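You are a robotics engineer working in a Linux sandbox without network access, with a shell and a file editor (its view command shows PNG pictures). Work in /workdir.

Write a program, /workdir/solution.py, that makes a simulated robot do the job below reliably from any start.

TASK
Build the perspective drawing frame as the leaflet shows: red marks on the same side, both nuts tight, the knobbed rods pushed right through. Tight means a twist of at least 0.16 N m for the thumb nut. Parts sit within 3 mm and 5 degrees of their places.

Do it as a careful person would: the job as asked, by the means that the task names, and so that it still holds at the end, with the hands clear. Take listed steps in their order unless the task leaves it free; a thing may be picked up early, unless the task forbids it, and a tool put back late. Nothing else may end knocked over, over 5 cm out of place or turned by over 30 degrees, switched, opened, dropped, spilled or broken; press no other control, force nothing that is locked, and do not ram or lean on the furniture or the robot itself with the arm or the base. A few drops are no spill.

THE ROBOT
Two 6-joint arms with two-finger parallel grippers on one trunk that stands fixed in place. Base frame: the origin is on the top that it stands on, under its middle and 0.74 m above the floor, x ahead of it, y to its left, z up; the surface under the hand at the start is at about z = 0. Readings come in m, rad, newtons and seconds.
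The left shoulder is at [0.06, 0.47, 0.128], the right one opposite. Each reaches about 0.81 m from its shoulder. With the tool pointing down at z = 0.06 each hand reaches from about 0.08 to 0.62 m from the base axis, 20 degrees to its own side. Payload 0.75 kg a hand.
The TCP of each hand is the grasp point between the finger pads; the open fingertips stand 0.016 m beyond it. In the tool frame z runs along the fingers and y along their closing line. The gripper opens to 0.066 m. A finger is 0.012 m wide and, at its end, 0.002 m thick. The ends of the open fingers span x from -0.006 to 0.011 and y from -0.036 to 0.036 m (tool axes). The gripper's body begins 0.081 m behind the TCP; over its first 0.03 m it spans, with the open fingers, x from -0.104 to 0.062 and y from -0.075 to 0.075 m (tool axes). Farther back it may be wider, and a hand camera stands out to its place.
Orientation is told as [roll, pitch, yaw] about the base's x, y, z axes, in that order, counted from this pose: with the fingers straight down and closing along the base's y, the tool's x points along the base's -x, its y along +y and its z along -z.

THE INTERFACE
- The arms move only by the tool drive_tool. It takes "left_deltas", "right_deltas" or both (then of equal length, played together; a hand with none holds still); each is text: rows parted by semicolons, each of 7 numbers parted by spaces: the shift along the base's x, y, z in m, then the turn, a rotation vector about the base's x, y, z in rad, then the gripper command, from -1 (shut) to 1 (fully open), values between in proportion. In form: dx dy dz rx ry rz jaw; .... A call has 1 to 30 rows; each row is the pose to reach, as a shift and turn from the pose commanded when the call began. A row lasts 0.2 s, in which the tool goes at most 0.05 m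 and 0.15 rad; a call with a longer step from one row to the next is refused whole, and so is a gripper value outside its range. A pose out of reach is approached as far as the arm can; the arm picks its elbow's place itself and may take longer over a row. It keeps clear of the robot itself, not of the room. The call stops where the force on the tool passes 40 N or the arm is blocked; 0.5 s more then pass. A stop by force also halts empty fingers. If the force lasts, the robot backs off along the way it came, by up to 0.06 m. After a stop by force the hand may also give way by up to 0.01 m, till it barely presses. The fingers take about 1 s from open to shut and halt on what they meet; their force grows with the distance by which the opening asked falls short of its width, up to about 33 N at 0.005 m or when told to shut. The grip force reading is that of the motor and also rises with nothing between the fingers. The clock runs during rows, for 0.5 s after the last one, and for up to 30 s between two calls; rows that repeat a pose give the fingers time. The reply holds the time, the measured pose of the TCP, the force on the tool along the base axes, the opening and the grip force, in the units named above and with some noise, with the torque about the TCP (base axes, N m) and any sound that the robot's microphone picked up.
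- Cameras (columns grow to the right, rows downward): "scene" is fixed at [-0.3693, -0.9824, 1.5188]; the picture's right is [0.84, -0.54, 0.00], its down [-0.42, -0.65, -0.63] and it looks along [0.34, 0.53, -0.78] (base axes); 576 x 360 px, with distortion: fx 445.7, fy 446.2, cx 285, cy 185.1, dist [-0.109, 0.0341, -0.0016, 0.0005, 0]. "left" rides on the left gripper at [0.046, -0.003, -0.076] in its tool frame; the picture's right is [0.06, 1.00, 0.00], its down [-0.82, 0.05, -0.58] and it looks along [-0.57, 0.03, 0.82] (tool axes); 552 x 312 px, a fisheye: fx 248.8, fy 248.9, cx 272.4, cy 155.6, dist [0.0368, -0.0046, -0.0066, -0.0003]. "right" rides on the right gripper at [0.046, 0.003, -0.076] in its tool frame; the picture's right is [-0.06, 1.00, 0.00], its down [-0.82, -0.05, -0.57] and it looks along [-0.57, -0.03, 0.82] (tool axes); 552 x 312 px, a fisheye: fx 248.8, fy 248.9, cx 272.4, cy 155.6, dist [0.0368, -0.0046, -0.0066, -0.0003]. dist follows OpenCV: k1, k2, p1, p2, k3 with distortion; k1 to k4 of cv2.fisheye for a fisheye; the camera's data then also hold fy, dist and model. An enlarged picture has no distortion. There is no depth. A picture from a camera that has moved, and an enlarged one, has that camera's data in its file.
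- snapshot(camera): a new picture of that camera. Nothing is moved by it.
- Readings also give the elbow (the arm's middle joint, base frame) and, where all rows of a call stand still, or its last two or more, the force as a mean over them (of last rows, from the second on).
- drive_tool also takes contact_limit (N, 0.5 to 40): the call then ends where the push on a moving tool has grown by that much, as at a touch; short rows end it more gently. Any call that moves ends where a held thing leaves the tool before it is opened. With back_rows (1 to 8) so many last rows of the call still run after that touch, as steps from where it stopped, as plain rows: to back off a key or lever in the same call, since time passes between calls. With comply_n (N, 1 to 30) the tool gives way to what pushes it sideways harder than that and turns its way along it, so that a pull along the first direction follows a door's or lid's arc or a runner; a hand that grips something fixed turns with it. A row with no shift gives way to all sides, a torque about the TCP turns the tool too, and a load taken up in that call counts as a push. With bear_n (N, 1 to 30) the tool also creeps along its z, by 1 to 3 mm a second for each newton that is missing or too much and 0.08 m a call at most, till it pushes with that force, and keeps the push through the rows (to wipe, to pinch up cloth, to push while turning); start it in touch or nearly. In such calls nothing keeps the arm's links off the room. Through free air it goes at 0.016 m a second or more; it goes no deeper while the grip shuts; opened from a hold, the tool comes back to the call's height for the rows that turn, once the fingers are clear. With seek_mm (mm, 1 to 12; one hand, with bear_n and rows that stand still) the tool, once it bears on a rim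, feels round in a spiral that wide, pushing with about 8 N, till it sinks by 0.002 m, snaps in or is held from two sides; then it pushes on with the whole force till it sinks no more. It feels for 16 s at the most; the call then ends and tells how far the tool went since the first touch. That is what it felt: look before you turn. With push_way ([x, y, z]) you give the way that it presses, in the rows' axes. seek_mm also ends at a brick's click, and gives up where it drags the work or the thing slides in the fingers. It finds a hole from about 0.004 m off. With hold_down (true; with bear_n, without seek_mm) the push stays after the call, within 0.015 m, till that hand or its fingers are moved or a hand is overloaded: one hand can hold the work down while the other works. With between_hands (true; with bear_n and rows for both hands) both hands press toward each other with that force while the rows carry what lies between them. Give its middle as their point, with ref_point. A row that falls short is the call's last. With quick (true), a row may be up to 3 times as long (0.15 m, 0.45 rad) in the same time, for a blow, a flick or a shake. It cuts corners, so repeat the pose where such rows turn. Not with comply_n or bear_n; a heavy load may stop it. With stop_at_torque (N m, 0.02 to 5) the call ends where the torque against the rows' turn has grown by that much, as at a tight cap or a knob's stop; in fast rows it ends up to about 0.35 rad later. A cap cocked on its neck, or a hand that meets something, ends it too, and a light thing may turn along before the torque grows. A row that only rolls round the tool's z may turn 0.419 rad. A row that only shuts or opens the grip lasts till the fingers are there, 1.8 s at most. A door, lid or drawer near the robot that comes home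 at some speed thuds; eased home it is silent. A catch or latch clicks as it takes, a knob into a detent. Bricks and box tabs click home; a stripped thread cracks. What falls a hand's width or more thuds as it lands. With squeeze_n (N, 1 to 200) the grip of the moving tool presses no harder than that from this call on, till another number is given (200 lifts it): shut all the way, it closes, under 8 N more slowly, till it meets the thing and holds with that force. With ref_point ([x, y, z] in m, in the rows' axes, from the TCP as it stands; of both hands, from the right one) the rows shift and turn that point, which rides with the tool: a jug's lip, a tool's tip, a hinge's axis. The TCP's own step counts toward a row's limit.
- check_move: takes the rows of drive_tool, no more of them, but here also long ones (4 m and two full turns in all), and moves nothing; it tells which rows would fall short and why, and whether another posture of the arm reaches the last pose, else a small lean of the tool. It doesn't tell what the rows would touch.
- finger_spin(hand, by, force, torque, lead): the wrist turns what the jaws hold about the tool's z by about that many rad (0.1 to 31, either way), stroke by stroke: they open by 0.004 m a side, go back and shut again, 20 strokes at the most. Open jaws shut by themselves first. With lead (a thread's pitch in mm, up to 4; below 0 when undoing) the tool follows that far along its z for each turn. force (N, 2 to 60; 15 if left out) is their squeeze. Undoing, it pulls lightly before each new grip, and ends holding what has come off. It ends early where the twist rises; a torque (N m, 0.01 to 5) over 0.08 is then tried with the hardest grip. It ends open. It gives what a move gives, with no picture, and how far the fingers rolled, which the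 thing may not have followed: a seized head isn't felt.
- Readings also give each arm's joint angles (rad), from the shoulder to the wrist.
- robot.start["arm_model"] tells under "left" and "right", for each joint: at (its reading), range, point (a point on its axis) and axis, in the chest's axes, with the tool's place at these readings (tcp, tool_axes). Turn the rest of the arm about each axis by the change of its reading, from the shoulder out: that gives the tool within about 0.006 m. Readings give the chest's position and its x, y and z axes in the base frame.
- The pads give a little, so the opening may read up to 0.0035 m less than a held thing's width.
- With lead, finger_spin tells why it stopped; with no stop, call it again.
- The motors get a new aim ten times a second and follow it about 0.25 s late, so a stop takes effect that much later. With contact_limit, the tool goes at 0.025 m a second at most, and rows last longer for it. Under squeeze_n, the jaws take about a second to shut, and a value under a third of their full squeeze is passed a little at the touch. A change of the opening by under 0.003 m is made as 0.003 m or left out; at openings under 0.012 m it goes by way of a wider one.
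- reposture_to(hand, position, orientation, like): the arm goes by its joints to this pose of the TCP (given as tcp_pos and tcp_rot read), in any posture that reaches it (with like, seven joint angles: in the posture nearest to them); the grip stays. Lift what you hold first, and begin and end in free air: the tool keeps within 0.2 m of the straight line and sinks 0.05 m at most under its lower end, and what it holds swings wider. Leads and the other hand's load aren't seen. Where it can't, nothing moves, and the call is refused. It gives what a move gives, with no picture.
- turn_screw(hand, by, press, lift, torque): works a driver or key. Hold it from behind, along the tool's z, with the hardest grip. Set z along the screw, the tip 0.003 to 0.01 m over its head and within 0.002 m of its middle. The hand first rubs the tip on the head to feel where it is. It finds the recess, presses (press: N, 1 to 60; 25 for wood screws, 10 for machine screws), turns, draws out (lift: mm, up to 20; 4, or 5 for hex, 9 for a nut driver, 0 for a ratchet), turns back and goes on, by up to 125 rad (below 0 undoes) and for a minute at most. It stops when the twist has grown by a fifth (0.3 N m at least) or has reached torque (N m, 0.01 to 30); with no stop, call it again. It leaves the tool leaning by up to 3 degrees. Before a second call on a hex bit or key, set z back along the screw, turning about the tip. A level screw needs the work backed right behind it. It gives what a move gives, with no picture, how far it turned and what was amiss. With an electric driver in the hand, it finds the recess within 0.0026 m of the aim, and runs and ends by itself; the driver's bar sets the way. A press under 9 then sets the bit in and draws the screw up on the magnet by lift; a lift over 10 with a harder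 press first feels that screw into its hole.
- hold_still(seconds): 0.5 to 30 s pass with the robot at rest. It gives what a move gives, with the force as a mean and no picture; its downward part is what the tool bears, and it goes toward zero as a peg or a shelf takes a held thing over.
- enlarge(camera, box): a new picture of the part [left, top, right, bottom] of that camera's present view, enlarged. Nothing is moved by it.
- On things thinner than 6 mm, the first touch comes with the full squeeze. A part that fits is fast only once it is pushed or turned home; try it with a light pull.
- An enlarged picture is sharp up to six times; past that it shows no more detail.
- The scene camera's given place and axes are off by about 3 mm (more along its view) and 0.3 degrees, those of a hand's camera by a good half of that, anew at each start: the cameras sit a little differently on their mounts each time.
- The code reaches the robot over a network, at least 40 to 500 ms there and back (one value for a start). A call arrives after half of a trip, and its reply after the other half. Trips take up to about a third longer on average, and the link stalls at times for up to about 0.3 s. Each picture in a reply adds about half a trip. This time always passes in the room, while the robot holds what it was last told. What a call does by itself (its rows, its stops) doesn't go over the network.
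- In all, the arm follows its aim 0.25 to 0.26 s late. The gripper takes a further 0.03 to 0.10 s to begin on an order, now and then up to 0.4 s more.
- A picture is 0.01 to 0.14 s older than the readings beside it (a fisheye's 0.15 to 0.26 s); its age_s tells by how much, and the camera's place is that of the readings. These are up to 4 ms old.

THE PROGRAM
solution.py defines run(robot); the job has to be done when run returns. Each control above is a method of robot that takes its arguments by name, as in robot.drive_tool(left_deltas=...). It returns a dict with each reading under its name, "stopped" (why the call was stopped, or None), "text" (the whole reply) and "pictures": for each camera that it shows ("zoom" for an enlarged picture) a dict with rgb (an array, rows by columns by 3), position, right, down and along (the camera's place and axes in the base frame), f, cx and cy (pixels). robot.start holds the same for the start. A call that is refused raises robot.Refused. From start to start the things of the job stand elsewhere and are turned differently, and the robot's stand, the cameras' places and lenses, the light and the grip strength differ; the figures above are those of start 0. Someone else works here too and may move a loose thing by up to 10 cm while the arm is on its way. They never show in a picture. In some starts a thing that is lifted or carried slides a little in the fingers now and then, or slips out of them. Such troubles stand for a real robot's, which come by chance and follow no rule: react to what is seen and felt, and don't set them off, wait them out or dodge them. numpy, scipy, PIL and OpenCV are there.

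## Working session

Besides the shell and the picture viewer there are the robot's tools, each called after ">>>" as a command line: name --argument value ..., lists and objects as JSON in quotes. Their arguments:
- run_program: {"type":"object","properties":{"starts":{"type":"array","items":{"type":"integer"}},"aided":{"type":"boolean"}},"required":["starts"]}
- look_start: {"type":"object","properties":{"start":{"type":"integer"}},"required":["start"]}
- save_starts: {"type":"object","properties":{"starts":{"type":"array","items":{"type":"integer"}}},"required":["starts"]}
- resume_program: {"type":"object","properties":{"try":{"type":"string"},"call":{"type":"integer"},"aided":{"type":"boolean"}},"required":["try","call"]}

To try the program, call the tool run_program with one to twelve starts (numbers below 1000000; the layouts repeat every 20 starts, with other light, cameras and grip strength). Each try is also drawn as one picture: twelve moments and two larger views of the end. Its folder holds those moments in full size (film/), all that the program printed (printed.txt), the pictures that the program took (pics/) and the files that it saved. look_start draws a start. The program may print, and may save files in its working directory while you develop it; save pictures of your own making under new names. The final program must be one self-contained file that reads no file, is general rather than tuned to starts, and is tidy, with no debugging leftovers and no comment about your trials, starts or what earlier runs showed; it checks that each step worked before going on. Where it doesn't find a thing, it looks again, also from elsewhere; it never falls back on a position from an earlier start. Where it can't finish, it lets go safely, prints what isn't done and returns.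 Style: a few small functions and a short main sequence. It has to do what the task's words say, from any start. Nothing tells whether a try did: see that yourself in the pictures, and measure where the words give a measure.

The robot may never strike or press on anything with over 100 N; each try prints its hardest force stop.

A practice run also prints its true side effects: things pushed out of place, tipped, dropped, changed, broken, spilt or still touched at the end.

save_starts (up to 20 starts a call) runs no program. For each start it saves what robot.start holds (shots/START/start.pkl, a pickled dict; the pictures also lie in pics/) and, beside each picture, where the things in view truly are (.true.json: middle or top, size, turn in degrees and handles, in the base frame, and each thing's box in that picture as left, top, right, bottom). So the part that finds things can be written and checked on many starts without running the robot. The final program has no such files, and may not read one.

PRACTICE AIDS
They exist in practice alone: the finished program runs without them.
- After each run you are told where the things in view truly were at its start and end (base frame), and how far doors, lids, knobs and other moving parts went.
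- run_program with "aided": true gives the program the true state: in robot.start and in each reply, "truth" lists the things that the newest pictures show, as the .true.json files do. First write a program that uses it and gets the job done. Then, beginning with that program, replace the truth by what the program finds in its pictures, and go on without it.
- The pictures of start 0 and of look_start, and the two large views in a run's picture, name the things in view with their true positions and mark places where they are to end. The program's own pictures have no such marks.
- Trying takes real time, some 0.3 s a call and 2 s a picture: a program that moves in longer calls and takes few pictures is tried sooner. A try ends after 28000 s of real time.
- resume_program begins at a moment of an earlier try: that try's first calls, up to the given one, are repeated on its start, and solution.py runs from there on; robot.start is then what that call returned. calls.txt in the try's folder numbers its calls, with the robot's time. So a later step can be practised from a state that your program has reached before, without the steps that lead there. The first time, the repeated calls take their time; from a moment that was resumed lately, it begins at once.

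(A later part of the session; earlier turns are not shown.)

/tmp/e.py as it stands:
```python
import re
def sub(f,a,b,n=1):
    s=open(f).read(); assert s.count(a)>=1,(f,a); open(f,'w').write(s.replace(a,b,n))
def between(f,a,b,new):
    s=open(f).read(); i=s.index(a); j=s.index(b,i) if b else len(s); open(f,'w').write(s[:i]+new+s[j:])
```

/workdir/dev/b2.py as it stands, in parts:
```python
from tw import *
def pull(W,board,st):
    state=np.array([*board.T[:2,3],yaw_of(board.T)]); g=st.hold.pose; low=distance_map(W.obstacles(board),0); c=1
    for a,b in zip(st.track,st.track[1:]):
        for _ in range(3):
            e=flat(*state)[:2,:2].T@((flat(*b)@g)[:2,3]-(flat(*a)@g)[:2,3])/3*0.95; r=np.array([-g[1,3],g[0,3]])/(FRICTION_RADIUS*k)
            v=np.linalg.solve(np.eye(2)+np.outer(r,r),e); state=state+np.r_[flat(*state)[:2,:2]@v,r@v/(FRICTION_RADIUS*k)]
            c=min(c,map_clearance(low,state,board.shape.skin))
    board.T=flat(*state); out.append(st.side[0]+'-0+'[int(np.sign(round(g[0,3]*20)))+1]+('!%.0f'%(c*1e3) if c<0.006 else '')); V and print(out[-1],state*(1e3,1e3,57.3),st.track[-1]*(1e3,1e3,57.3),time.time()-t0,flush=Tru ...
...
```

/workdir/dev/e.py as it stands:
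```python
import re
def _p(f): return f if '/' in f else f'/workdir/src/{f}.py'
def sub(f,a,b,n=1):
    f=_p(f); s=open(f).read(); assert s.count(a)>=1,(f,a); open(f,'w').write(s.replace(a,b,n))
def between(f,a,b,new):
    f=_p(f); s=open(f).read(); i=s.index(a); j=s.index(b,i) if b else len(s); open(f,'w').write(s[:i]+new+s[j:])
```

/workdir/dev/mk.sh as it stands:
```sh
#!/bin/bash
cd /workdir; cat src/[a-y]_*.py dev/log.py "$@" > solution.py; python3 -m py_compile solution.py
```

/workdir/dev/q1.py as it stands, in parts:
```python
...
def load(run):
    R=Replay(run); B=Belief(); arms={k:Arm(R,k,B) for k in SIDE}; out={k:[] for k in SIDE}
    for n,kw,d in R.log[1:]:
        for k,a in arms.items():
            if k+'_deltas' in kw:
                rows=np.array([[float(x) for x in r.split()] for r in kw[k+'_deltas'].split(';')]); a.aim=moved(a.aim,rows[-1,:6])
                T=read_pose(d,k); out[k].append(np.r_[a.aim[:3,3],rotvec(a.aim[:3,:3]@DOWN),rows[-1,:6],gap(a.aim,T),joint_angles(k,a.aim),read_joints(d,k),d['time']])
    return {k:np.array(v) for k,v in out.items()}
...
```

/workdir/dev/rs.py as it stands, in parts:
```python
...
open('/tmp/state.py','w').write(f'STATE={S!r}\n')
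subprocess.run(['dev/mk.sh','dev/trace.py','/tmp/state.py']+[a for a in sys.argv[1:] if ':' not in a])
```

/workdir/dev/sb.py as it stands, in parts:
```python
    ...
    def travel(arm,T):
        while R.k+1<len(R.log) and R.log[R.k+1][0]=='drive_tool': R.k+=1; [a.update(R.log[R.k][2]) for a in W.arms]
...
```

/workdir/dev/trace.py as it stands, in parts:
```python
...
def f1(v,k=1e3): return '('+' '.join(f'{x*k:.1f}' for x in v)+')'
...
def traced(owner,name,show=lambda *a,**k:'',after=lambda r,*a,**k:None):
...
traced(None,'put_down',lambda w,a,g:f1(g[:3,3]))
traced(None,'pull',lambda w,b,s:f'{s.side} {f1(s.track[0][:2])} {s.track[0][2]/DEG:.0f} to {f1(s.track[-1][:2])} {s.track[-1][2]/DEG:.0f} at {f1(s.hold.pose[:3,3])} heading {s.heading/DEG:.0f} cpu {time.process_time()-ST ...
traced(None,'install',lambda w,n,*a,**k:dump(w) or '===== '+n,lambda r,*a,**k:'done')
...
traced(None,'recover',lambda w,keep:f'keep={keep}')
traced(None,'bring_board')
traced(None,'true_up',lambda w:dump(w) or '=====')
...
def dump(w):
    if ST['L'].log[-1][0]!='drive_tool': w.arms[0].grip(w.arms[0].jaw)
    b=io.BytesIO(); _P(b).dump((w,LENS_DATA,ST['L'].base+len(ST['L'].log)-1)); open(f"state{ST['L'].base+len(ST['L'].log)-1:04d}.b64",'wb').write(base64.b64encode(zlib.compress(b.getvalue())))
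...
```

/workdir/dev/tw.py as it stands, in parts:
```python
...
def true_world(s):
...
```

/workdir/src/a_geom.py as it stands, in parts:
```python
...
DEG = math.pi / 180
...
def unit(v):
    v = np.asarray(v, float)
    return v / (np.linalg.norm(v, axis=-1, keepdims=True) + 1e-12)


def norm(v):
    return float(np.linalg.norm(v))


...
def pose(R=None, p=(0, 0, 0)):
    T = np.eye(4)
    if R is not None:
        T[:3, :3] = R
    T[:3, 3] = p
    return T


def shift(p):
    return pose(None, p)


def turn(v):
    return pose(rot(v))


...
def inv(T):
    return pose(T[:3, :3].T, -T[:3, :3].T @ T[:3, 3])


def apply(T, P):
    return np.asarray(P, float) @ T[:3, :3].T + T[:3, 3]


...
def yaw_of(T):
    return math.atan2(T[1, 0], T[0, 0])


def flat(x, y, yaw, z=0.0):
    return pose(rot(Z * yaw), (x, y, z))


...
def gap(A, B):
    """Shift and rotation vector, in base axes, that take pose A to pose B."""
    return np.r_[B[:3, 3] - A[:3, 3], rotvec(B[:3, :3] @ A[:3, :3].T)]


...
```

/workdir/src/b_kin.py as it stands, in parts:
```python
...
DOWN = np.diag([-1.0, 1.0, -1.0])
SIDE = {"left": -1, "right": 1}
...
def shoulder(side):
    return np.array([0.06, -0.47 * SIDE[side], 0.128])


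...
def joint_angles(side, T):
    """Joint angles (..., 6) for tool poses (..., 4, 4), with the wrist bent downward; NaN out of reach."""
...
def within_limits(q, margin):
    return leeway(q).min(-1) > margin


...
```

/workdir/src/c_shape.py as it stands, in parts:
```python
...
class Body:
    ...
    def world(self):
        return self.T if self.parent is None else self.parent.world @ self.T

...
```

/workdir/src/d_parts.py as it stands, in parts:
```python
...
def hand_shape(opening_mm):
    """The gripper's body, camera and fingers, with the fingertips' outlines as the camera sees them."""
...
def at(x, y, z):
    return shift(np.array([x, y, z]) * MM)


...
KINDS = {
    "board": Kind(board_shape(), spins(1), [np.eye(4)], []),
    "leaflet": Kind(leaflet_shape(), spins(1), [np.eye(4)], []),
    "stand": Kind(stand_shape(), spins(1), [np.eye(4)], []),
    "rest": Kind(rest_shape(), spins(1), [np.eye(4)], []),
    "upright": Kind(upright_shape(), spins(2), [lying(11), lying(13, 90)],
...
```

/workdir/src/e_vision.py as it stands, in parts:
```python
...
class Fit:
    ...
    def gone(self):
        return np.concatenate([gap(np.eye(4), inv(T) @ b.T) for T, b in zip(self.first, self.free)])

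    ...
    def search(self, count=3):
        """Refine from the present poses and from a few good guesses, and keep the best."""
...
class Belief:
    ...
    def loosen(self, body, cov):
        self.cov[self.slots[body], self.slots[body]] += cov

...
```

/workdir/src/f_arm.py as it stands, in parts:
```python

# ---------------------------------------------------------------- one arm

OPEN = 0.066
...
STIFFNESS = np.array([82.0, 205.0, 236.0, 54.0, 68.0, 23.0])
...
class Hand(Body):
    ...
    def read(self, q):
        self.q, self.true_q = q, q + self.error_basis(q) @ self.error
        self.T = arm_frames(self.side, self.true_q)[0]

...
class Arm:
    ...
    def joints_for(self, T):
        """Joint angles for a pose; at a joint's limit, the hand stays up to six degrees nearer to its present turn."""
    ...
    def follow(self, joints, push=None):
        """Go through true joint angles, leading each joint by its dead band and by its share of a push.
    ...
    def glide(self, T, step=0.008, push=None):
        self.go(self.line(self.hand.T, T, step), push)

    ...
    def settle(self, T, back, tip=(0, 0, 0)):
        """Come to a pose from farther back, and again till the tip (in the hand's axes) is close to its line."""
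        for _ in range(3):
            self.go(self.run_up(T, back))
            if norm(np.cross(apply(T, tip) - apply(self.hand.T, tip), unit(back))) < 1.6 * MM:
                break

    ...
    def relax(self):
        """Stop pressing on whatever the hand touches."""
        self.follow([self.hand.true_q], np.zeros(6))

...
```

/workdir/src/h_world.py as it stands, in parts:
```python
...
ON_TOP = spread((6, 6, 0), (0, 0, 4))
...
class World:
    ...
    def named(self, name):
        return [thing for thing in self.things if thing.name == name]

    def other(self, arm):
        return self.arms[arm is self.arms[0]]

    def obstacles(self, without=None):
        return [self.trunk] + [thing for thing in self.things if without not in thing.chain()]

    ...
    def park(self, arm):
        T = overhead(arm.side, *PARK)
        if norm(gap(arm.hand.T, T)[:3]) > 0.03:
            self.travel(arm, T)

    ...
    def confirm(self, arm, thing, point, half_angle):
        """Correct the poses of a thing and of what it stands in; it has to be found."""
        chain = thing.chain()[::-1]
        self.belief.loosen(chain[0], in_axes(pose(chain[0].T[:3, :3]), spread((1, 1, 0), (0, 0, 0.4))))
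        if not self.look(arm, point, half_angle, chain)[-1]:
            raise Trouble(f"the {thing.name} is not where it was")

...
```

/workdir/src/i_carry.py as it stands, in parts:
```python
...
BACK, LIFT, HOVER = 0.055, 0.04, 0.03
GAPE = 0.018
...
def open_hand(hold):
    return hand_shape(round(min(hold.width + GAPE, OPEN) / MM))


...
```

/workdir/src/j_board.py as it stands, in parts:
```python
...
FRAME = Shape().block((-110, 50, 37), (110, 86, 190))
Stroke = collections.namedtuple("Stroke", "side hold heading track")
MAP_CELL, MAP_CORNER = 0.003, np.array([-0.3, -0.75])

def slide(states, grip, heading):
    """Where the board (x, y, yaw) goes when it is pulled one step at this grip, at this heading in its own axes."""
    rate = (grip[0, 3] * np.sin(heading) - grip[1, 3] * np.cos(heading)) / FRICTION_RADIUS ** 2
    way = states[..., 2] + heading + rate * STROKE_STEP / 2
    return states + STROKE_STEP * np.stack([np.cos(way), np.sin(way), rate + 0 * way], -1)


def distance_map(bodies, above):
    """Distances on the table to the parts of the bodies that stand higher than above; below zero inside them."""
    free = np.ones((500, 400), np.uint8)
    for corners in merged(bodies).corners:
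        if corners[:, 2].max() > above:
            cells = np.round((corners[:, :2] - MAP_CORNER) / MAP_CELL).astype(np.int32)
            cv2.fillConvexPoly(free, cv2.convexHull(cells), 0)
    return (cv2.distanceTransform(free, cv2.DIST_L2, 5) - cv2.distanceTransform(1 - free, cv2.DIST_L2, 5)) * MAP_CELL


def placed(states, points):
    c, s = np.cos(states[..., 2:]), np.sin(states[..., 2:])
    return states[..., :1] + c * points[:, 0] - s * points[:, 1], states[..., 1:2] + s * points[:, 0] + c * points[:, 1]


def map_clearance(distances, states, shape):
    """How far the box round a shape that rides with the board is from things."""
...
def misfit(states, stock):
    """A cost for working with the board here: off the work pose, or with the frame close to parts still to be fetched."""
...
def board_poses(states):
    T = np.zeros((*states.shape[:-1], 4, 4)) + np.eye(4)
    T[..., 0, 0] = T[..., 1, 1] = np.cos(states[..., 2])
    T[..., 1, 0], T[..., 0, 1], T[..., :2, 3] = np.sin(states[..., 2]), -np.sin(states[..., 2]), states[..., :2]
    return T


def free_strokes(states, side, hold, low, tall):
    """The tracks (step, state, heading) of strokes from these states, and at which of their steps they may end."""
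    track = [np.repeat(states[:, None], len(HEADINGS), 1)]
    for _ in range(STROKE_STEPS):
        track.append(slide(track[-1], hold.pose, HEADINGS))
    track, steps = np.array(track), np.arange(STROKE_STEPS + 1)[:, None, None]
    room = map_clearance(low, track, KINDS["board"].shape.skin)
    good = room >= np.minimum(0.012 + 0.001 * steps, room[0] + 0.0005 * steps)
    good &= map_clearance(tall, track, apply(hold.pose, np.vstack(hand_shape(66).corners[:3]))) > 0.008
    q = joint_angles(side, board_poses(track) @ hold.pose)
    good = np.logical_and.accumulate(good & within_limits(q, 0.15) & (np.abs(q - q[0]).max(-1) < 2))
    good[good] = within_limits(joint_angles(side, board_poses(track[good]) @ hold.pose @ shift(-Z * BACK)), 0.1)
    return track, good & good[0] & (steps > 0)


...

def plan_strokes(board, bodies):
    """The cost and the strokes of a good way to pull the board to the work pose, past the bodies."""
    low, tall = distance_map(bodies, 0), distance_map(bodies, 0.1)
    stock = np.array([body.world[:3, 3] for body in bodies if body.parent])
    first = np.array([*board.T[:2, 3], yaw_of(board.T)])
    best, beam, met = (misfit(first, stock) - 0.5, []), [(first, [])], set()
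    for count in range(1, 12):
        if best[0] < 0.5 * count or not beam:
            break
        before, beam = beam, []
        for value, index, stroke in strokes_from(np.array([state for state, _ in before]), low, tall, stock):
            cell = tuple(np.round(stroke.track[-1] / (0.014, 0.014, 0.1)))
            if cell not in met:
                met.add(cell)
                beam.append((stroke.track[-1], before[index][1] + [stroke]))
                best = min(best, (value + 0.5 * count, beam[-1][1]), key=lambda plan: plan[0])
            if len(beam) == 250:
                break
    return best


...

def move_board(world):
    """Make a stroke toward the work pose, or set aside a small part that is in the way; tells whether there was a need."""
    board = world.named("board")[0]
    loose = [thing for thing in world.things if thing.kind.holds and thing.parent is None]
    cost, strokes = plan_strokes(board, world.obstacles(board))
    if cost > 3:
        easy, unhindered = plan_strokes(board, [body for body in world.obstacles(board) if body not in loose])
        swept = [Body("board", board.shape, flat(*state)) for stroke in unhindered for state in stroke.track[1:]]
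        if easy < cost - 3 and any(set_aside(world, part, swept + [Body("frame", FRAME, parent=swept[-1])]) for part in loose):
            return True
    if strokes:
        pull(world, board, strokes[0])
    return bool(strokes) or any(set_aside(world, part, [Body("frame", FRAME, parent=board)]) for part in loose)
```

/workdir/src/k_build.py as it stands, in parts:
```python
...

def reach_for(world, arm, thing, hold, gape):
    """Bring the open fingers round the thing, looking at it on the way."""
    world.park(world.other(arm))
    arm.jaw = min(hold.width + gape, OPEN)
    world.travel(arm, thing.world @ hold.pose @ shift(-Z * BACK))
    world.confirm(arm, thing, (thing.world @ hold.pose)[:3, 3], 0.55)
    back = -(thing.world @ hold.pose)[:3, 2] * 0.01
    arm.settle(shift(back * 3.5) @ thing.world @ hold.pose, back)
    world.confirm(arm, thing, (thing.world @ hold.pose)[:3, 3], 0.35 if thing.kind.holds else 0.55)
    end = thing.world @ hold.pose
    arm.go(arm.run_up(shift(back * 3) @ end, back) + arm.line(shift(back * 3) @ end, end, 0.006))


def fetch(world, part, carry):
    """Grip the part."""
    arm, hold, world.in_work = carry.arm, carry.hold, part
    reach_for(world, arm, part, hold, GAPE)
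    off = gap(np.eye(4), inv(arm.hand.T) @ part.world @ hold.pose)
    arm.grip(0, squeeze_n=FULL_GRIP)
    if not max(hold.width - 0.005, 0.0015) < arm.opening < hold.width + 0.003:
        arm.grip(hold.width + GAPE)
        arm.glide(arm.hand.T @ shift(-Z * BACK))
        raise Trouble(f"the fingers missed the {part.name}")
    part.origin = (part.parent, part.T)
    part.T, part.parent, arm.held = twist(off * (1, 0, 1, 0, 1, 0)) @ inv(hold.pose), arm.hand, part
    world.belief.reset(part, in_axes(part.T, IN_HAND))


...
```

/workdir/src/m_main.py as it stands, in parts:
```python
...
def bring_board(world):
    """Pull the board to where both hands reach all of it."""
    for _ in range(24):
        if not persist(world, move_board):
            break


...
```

```bash
cd /workdir; cat > dev/pl2.py <<'EOF'
import pickle,glob,re,sys,numpy as np
np.set_printoptions(precision=0,suppress=True,linewidth=200)
for d in sorted(glob.glob(f'/workdir/runs/{sys.argv[1]}*')):
    L=pickle.load(open(d+'/log.pkl','rb')); last=L[0][2]; prev=None
    for k,(n,kw,r) in enumerate(L):
        if n!='drive_tool': continue
        side='left' if 'left_deltas' in kw else 'right'
        if prev and 'squeeze_n' in prev and 0.015<last[side+'_opening']<0.028 and last[side+'_tcp_pos'][2]<0.06 and k<320:
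            rows=np.array([[float(v) for v in x.split()] for x in kw[side+'_deltas'].split(';')])
            st=r['stopped'] or ''
            if len(rows)>2 and np.abs(rows[-1,2])<0.02 and ('blocked' in st or not st):
                m=re.search(r'row (\d+)',st); i=int(m[1])-1 if m else len(rows)-1
                mv=(np.array(r[side+'_tcp_pos'])-last[side+'_tcp_pos'])*1e3
                print(d[-3:],k,side[0],f'row {i+1}/{len(rows)} cmd',rows[i,:3]*1e3,rows[i,3:6]*57.3,'moved',mv,'lag %.0f'%np.linalg.norm(rows[i,:3]*1e3-mv),'t %.1f'%(r['time']-last['time']),'BLOCKED' if st else '')
        last=r; prev=kw
EOF
python3 dev/pl2.py 028
```

```text
240 47 r row 10/10 cmd [-119.  -12.    2.] [ -1.   3. -17.] moved [-82. -15.   0.] lag 37 t 2.6 
240 58 r row 14/14 cmd [  69. -203.   -0.] [ -1.  -1. -44.] moved [  36. -161.    6.] lag 54 t 3.4 
240 80 l row 6/8 cmd [119.  31.   2.] [  0.  -1. -12.] moved [19. -5. -0.] lag 106 t 1.7 BLOCKED
240 180 r row 4/4 cmd [-35.  28.   6.] [ 2.  1. -2.] moved [-4. 12. -2.] lag 37 t 1.4 
241 88 l row 10/12 cmd [-117.    5.   -1.] [ 1.  2. -3.] moved [-26.   7.   1.] lag 91 t 2.9 BLOCKED
241 100 l row 10/10 cmd [-100.    6.   -0.] [ 1.  2. -3.] moved [-26.   7.   1.] lag 74 t 2.8 BLOCKED
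241 112 r row 6/6 cmd [-69. -26.  -3.] [-2.  1.  7.] moved [-16. -18.   4.] lag 55 t 2.2 
243 117 l row 8/8 cmd [-102.  -46.    1.] [-0.  2. 13.] moved [-50. -15.   3.] lag 61 t 2.3 
243 130 r row 6/6 cmd [-60. -49.  -6.] [ -3.   2. -13.] moved [-30. -52.   3.] lag 31 t 1.8 
243 143 l row 8/10 cmd [-127.  -56.    2.] [-0.  3. 18.] moved [-40. -12.   2.] lag 97 t 2.2 BLOCKED
243 157 l row 8/8 cmd [-100.  -22.    6.] [ 1.  2. 12.] moved [-42.  -7.  -0.] lag 60 t 2.2 BLOCKED
243 168 l row 6/6 cmd [-75. -22.   7.] [0. 2. 7.] moved [-36. -12.  -2.] lag 41 t 1.8 
243 179 l row 4/4 cmd [-41. -31.   7.] [-1.  1.  4.] moved [ -8. -10.  -0.] lag 39 t 1.4 
243 191 l row 4/4 cmd [-49. -22.   5.] [-1.  1.  2.] moved [-8. -8. -0.] lag 44 t 1.4 
243 203 l row 3/3 cmd [-16.  40.  -1.] [3. 1. 7.] moved [-11.  29.   1.] lag 13 t 1.1 
243 214 l row 4/4 cmd [-54.   0.   4.] [ 1.  2. -0.] moved [-12.  14.  -0.] lag 44 t 1.4 
243 225 l row 4/4 cmd [-46.  17.  -0.] [2. 2. 3.] moved [-15.  22.   0.] lag 31 t 1.4 
243 291 l row 7/7 cmd [117.  58.   9.] [ 0. -2. 19.] moved [28. 11.  0.] lag 101 t 1.9 BLOCKED
244 42 l row 7/7 cmd [75. 52.  2.] [ -0.  -1. -14.] moved [56. 35.  2.] lag 25 t 2.0 
244 149 r row 8/8 cmd [-66. -87.  -4.] [ -3.   1. -22.] moved [-49. -79.   3.] lag 20 t 2.2 
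245 44 r row 8/18 cmd [-106.    4.    2.] [-0.  2.  3.] moved [-19.  -4.   2.] lag 87 t 2.2 BLOCKED
245 56 r row 8/14 cmd [-105.   -0.    0.] [-1.  2.  3.] moved [-18.  -5.   1.] lag 87 t 2.1 BLOCKED
245 154 r row 6/6 cmd [-67.  54. -13.] [1. 3. 5.] moved [-2.  2.  0.] lag 85 t 1.8 BLOCKED
245 166 r row 8/12 cmd [-105.   -2.    1.] [-1.  2.  3.] moved [-17.  -5.   1.] lag 88 t 2.2 BLOCKED
245 179 l row 6/6 cmd [-91.  -7.  -8.] [-0.  4.  7.] moved [-43.  18.  -1.] lag 54 t 1.8 
246 47 l row 10/10 cmd [-145.   28.   -3.] [ 2.  3. 25.] moved [-106.   45.    1.] lag 42 t 3.0 
246 109 r row 4/4 cmd [-47. -12.   1.] [-2.  2.  3.] moved [-7. -8.  0.] lag 41 t 1.7 
246 121 l row 6/6 cmd [-81. -13.   0.] [ 0.  2. 12.] moved [-56.  -1.  -1.] lag 28 t 2.1 
246 132 l row 6/6 cmd [66. 24.  4.] [-0. -2.  3.] moved [13. -7. -0.] lag 61 t 2.1 
246 203 l row 8/8 cmd [-41.  83. -12.] [  3.   1. -16.] moved [-30.  60.   5.] lag 30 t 2.5 
246 215 l row 6/8 cmd [-109.  -96.    2.] [ -1.   1. -27.] moved [ -7. -24.  -1.] lag 124 t 2.0 BLOCKED
246 226 l row 6/6 cmd [-92. -69.   0.] [ -1.   1. -19.] moved [ -6. -15.   0.] lag 101 t 2.0 BLOCKED
246 241 r row 6/6 cmd [-65. -33.  -3.] [-2.  1.  8.] moved [-12. -22.   3.] lag 55 t 2.2 
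246 265 l row 4/4 cmd [-68. -46.   1.] [ -1.   1. -12.] moved [ -7. -14.  -0.] lag 69 t 1.7 
246 278 l row 4/4 cmd [-80. -33.  -4.] [  0.   2. -12.] moved [-8. -6. -0.] lag 77 t 1.8 BLOCKED
248 51 r row 13/13 cmd [-117.  -71.   -1.] [ -3.   2. -21.] moved [-98. -66.   0.] lag 20 t 3.4 
248 70 r row 8/14 cmd [-95.  82.   5.] [  3.   1. -17.] moved [-26.  18.   2.] lag 94 t 2.2 BLOCKED
248 81 r row 4/4 cmd [ 54. -30.   6.] [ 0. -2. -6.] moved [ 5.  2. -0.] lag 59 t 1.6 
248 100 r row 9/14 cmd [-111.   69.    3.] [  2.   1. -19.] moved [-42.  24.   2.] lag 83 t 2.4 BLOCKED
248 146 l row 6/6 cmd [95. 34. -5.] [ 2. -2.  9.] moved [ 0. -0.  0.] lag 101 t 1.9 BLOCKED
248 188 r row 10/10 cmd [-108.  -16.    1.] [-1.  2. -9.] moved [-59. -37.  -1.] lag 54 t 2.8 
249 45 l row 10/14 cmd [-108.   13.    1.] [ 1.  1. -3.] moved [-25.  11.   2.] lag 83 t 3.0 BLOCKED
249 99 l row 8/8 cmd [-82.   7.   0.] [ 1.  1. -3.] moved [-15.   3.  -0.] lag 67 t 2.6 BLOCKED
249 112 l row 6/6 cmd [-65.   6.   0.] [ 1.  1. -3.] moved [-15.   5.  -0.] lag 50 t 2.3 
```

```bash
cd /workdir; cp -r src /tmp/src_028; cat dev/b2.py; cat > /tmp/ed.py <<'EOF'
exec(open('/workdir/dev/e.py').read())
between('j_board','# ------','FRAME = ','''# ---------------------------------------------------------------- pushing the board within reach

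WORK_POSE, WORK_LEEWAY = np.array([0.22, 0.025, -90 * DEG]), np.array([0.025, 0.035, 13 * DEG])
PUSHES = [turn(Z * way * DEG) @ at(-depth, share * (half - 18), 27) @ turn(-Y * tilt * DEG) @ pose(DOWN) @ at(7.3, 0, 0.9)
          for way, depth, half in ((0, 120, 100), (90, 100, 120), (180, 120, 100), (270, 100, 120))
          for share in (-1, -0.5, 0, 0.5, 1) for tilt in (12, -4)]
BOARD_FRICTION, FRICTION_RADIUS, STAND_OFF, MOST_LAG = 20.0, 0.125, 0.014, 0.036
STROKE_STEP, STROKE_STEPS, SLANTS = 0.012, 7, np.array([-18, 0, 18]) * DEG
''')
sub('j_board','"side hold heading track")','"side hand heading track")')
between('j_board','def slide(','def distance_map','''def lever(hand, heading):
    """The lever about the board's middle of a push at this heading in the board's axes."""
    return hand[0, 3] * np.sin(heading) - hand[1, 3] * np.cos(heading)


def slide(states, hand, heading):
    """Where the board (x, y, yaw) goes when it is pushed one step."""
    rate = lever(hand, heading) / FRICTION_RADIUS ** 2
    way = states[..., 2] + heading + rate * STROKE_STEP / 2
    return states + STROKE_STEP * np.stack([np.cos(way), np.sin(way), rate + 0 * way], -1)


def sliding_force(states, hand, heading):
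    way = states[..., 2] + heading
    return BOARD_FRICTION / np.hypot(1, lever(hand, heading) / FRICTION_RADIUS) * np.array([np.cos(way), np.sin(way), 0 * way])


def stood_off(hand):
    return shift(unit(hand[:3, 0] * (1, 1, 0)) * STAND_OFF) @ hand


''')
between('j_board','def free_strokes(','def plan_strokes','''def free_strokes(states, side, hand, low, tall):
    """Headings, tracks (step, state, heading) of strokes from these states, and at which of their steps they may end."""
    headings = yaw_of(hand) + math.pi + SLANTS
    track = [np.repeat(states[:, None], len(headings), 1)]
    for _ in range(STROKE_STEPS):
        track.append(slide(track[-1], hand, headings))
    track, steps = np.array(track), np.arange(STROKE_STEPS + 1)[:, None, None]
    room, corners = map_clearance(low, track, KINDS["board"].shape.skin), hand_shape(0).corners
    good = room >= np.minimum(0.012 + 0.0015 * steps, room[0] + 0.0005 * steps)
    good &= map_clearance(tall, track, apply(stood_off(hand), np.vstack(corners[:3]))) > 0.008
    good &= map_clearance(low, track, apply(stood_off(hand), np.vstack(corners[4::2]))) > 0.012
    poses, (fx, fy, _) = board_poses(track) @ hand, sliding_force(track, hand, headings)
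    x, y, _ = np.moveaxis(poses[..., :3, 3] - shoulder(side), -1, 0)
    q = joint_angles(side, poses)
    good &= within_limits(q, 0.15) & (np.abs(q - q[0]).max(-1) < 2) & (np.abs(x * fy - y * fx) * np.hypot(x, y) < MOST_LAG * STIFFNESS[0])
    good = np.logical_and.accumulate(good)
    good[good] = within_limits(joint_angles(side, shift(Z * BACK) @ board_poses(track[good]) @ stood_off(hand)), 0.1)
    return headings, track, good & good[0] & (steps > 0)


def strokes_from(states, low, tall, stock):
    """The strokes that start at one of the states and hit nothing, best first: misfit at the end, index of the state, stroke."""
    groups, ranks = [], []
    for side in SIDE:
        reach = np.array([within_limits(joint_angles(side, board_poses(states) @ hand), 0.15) for hand in PUSHES])
        reach[1::2] &= ~reach[::2]
        for hand, reached in zip(PUSHES, map(np.flatnonzero, reach)):
            if len(reached):
                headings, track, good = free_strokes(states[reached], side, hand, low, tall)
                ranks.append(np.c_[misfit(track[good], stock), np.full(good.sum(), len(groups)), np.argwhere(good)])
                groups.append((side, hand, headings, reached, track))
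    ranks = np.vstack(ranks + [np.zeros((0, 5))])
    for rank in ranks[np.argsort(ranks[:, 0])]:
        group, steps, state, slant = rank[1:].astype(int)
        side, hand, headings, reached, track = groups[group]
        yield rank[0], reached[state], Stroke(side, hand, headings[slant], track[:steps + 1, state, slant].copy())


''')
sub('j_board','a good way to pull the board','a good way to push the board')
between('j_board','def pull(','def move_board','''def push_board(world, board, stroke):
    """Make one stroke with the shut fingers against the board's side, and see where the board has gone."""
    arm, hand, track = world.arms[list(SIDE).index(stroke.side)], stroke.hand, stroke.track
    world.park(world.other(arm))
    arm.jaw = 0
    world.travel(arm, shift(Z * BACK) @ board.T @ stood_off(hand))
    world.confirm(arm, board, apply(board.T, hand[:3, 3] / 2), 0.7)
    track = [board.T @ inv(flat(*track[0])) @ flat(*state) for state in track]
    arm.settle(board.T @ stood_off(hand), Z * 0.012)
    arm.glide(board.T @ hand, 0.005)
    states = np.array([(*T[:2, 3], yaw_of(T)) for T in track])
    places = np.interp(np.arange(-2, len(track) - 0.9, 0.5), *[range(len(track))] * 2)
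    joints = np.array([arm.joints_for(T @ hand) for T in track])
    forces = sliding_force(states, hand, stroke.heading).T
    ramp = np.minimum(np.arange(1, len(places) + 1) / 5, 1)
    arm.follow([(joints[math.floor(k)] + joints[math.ceil(k)]) / 2 for k in places],
               [np.r_[(forces[int(k)] + 2 * Z) * share, 0, 0, 0] for k, share in zip(places, ramp)])
    board.T = min(track, key=lambda T: norm(gap(T @ hand, arm.hand.T)[:2]))
    world.belief.loosen(board, ON_TOP * 2)
    arm.relax()
    arm.glide(stood_off(arm.hand.T))
    arm.glide(shift(Z * BACK) @ arm.hand.T)
    world.confirm(arm, board, apply(board.T, hand[:3, 3] / 2), 0.7)


''')
sub('j_board','pull(world, board, strokes[0])','push_board(world, board, strokes[0])')
sub('m_main','"""Pull the board','"""Push the board')
sub('k_build','def reach_for(world, arm, thing, hold, gape):','def reach_for(world, arm, thing, hold):')
sub('k_build','min(hold.width + gape, OPEN)','min(hold.width + GAPE, OPEN)')
sub('k_build','0.35 if thing.kind.holds else 0.55)','0.35)')
sub('k_build','reach_for(world, arm, part, hold, GAPE)','reach_for(world, arm, part, hold)')
sub('dev/trace.py',"traced(None,'pull',","traced(None,'push_board',")
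sub('dev/trace.py',"f1(s.hold.pose[:3,3])} heading {s.heading/DEG:.0f}","f1(s.hand[:3,3])} heading {s.heading/DEG%360:.0f}")
sub('dev/trace.py',"traced(None,'bring_board')","traced(None,'bring_board',lambda w:dump(w) or '=====')")
EOF
python3 /tmp/ed.py; dev/mk.sh dev/trace.py; cat dev/tw.py
```

```text
from tw import *
def pull(W,board,st):
    state=np.array([*board.T[:2,3],yaw_of(board.T)]); g=st.hold.pose; low=distance_map(W.obstacles(board),0); c=1
    for a,b in zip(st.track,st.track[1:]):
        for _ in range(3):
            e=flat(*state)[:2,:2].T@((flat(*b)@g)[:2,3]-(flat(*a)@g)[:2,3])/3*0.95; r=np.array([-g[1,3],g[0,3]])/(FRICTION_RADIUS*k)
            v=np.linalg.solve(np.eye(2)+np.outer(r,r),e); state=state+np.r_[flat(*state)[:2,:2]@v,r@v/(FRICTION_RADIUS*k)]
            c=min(c,map_clearance(low,state,board.shape.skin))
    board.T=flat(*state); out.append(st.side[0]+'-0+'[int(np.sign(round(g[0,3]*20)))+1]+('!%.0f'%(c*1e3) if c<0.006 else '')); V and print(out[-1],state*(1e3,1e3,57.3),st.track[-1]*(1e3,1e3,57.3),time.time()-t0,flush=True)
S.pull=pull; V=os.environ.get('V')
def carry_to(W,part,carry,goals): part.T=goals[carry.goal]; out.append(f'[{part.name}]')
S.carry_to=carry_to
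for s in map(int,sys.argv[1:]):
    W=true_world(s); rng=np.random.default_rng(s); out=[]; t0=time.time(); k=rng.uniform(0.9,1.1)
    S.bring_board(W); b=W.named('board')[0].T
    print(s,' '.join(out),f'B({b[0,3]*1e3:.0f},{b[1,3]*1e3:.0f},{yaw_of(b)/DEG:.0f}) {time.time()-t0:.0f}s',flush=True)
"""A world set up from the truth, with the kinematic mock."""
from mock import *
import json
def true_world(s):
    m=Mock(s); W=World(m); tr=m.start['truth']
    for t in tr:
        n=next((k for k in ('board','stand','rest','rail','leaflet','nut','post') if k in t['name']),None)
        if not n: continue
        T=flat(*t['centre'][:2],t['yaw']*DEG)
        if n=='post': T=T@at(0,0,14) if t['tilt']<45 else T@at(-16.5,0,0)@(lying(8,90) if t['foot_top_z'][1]<0.019 else lying(11))
        b=Thing(n,T); W.things.append(b); W.belief.reset(b,ON_TOP)
        for k,P in STOCK.get(n,[]): p=Thing(k,P,b); W.things.append(p); W.belief.reset(p,SLACK[k])
    for a in W.arms: a.glide(overhead(a.side,*PARK),0.02)
    return W
```

```bash
cd /workdir/dev; sed -i 's/g=st.hold.pose/g=st.hand/; s/S.pull=pull/S.push_board=pull/; s/st.side\[0\]+.-0+.\[int(np.sign(round(g\[0,3\]\*20)))+1\]/st.side[0]+str(len(st.track)-1)/' b2.py; (OMP_NUM_THREADS=1 timeout 550 python3 b2.py 0 1 2 3 4 5 6 7 8 9 &  OMP_NUM_THREADS=1 timeout 550 python3 b2.py 10 11 12 13 14 15 16 17 18 19; wait) 2>&1 | sort -n | cut -c1-200
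```

```text
0 r3 l4 r4 l7 r7 r1 B(215,-41,-95) 125s
1 [post] [rail] r2 l2 r2 l2 r2 l3 r1 l3 B(226,26,-87) 20s
2 r3 r2 r3 l3 B(238,9,-95) 6s
3 [post] [nut] l2 l1 [nut] B(377,11,-170) 9s
4 l6 l3 l7 B(229,35,-77) 3s
5 l4 r7 r2 B(219,24,-92) 2s
6 [post] l2 r5 l3 r6 l4 r4 B(217,23,-90) 22s
7 l4 l6 l3 l7 B(223,53,-85) 10s
8 r3 r2 r3 r3 r7 l1 r3 r5 B(189,-3,-76) 149s
9 l3 r4 l7 l4 B(222,25,-93) 4s
10 l2 l2 r5 l7 r3 r5 l3 r4 B(205,25,-86) 17s
11  B(238,32,-104) 1s
12 l5 r5 r1 r6 l3 l4 r7 B(224,-14,-95) 57s
13 l3 r4 l4 l2 r3 r1 l5 l2 r6 B(219,33,-94) 34s
14 l6 B(210,21,-85) 1s
15 [nut] B(205,30,-90) 51s
16 [post] r4 r6 l5 r6 l6 r2 l4 r4 l7 r3 [nut] B(205,28,-96) 76s
17 [post] r2 r3 r3 r3 l3 r3 r6 r5 r4 B(200,19,-75) 101s
18 l5 r5 r5 l7 l6 l6 B(209,27,-92) 16s
19 [rail] l3 r4 l5 r7 l2 l3 l7 r6 l6 B(218,3,-90) 180s
```

```bash
cd /workdir; cat > /tmp/ed.py <<'EOF'
exec(open('/workdir/dev/e.py').read())
sub('j_board','''        if corners[:, 2].max() > above:
            cells = np.round((corners[:, :2] - MAP_CORNER) / MAP_CELL).astype(np.int32)
''','''        points = np.linspace(corners[:, None], corners[None], 12).reshape(-1, 3)
        cells = np.round((points[points[:, 2] >= above, :2] - MAP_CORNER) / MAP_CELL).astype(np.int32)
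        if len(cells):
''')
sub('j_board','distance_map(bodies, 0), distance_map(bodies, 0.1)','distance_map(bodies, -1), distance_map(bodies, 0.07)')
EOF
python3 /tmp/ed.py; dev/mk.sh dev/trace.py; cd dev; (OMP_NUM_THREADS=1 timeout 550 python3 b2.py 1 2 3 6 12 &  OMP_NUM_THREADS=1 timeout 550 python3 b2.py 13 16 19; wait) 2>&1 | sort -n | cut -c1-200
```

```text
1 [rail] l2 r4 l3 B(224,24,-89) 6s
2 r1 r7 l3 B(223,5,-94) 3s
3 [post] l2 [nut] l1 [nut] B(377,11,-172) 16s
6 [post] r7 r3 l6 B(217,18,-92) 15s
12 r2 r6 l3 r2 r6 r5 B(231,-20,-92) 48s
13 r2 l4 l6 r2 l2 l4 r3 l3 r4 B(224,33,-100) 38s
16 [post] [nut] r6 r2 l7 r7 l1 l7 l7 r6 l4 B(208,12,-94) 68s
19 [rail] l2 r3 l2 l5 r6 l7 r7 r5 r6 l4 l3 B(212,14,-88) 244s
```

```bash
cd /workdir/dev; cat > b3.py <<'EOF'
from tw import *
W=true_world(int(sys.argv[1])); board=W.named('board')[0]; bodies=[b for b in W.obstacles(board) if b.name not in ('nut','post','rail')]
low,tall=distance_map(bodies,-1),distance_map(bodies,0.07); stock=np.array([b.world[:3,3] for b in bodies if b.parent])
st=np.array([[*board.T[:2,3],yaw_of(board.T)]]); print(st, map_clearance(low,st,board.shape.skin))
seen={}
for v,i,s in strokes_from(st,low,tall,stock):
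    k=(s.side,tuple((s.hand[:2,3]*1e3).round()),round(s.heading/DEG%360))
    seen[k]=max(seen.get(k,0),len(s.track)-1)
for k,v in sorted(seen.items()): print(k[0][0],int(k[1][0]),int(k[1][1]),k[2],v,end=' | ')
print(); c,ss=plan_strokes(board,bodies); print(c,[(s.side,(s.track[-1]*(1e3,1e3,57.3)).round()) for s in ss])
im=np.dstack([np.clip(low*3000,0,255),np.clip(tall*3000,0,255),np.clip(low*3000,0,255)]).astype(np.uint8)
x,y=placed(st[0],np.array([(-.12,-.1),(.12,-.1),(.12,.1),(-.12,.1)])); cv2.polylines(im,[np.round((np.c_[x,y]-MAP_CORNER)/MAP_CELL).astype(np.int32)],True,(0,0,255))
cv2.imwrite('/workdir/v/a.png',im.transpose(1,0,2)[::-1,::-1])
EOF
OMP_NUM_THREADS=1 python3 b3.py 3
```

```text
[[0.38 0.04 3.09]] [0.02]
l -51 -107 108 1 | l 0 -107 108 3 | l 51 -107 72 2 | l 51 -107 90 2 | l 51 -107 108 3 | l 127 -41 162 2 | r -102 107 252 1 | r -51 107 252 2 | 
18.55986812695428 [('left', array([377.,  20., 184.])), ('left', array([341.,  24., 200.])), ('right', array([361.,  38., 196.])), ('left', array([325.,  34., 212.])), ('right', array([366.,  93., 222.])), ('right', array([377.,  98., 227.])), ('left', array([349.,  60., 242.])), ('left', array([344.,  49., 245.])), ('left', array([363.,  34., 257.])), ('left', array([357.,  24., 260.])), ('left', array([309.,  25., 278.]))]
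```

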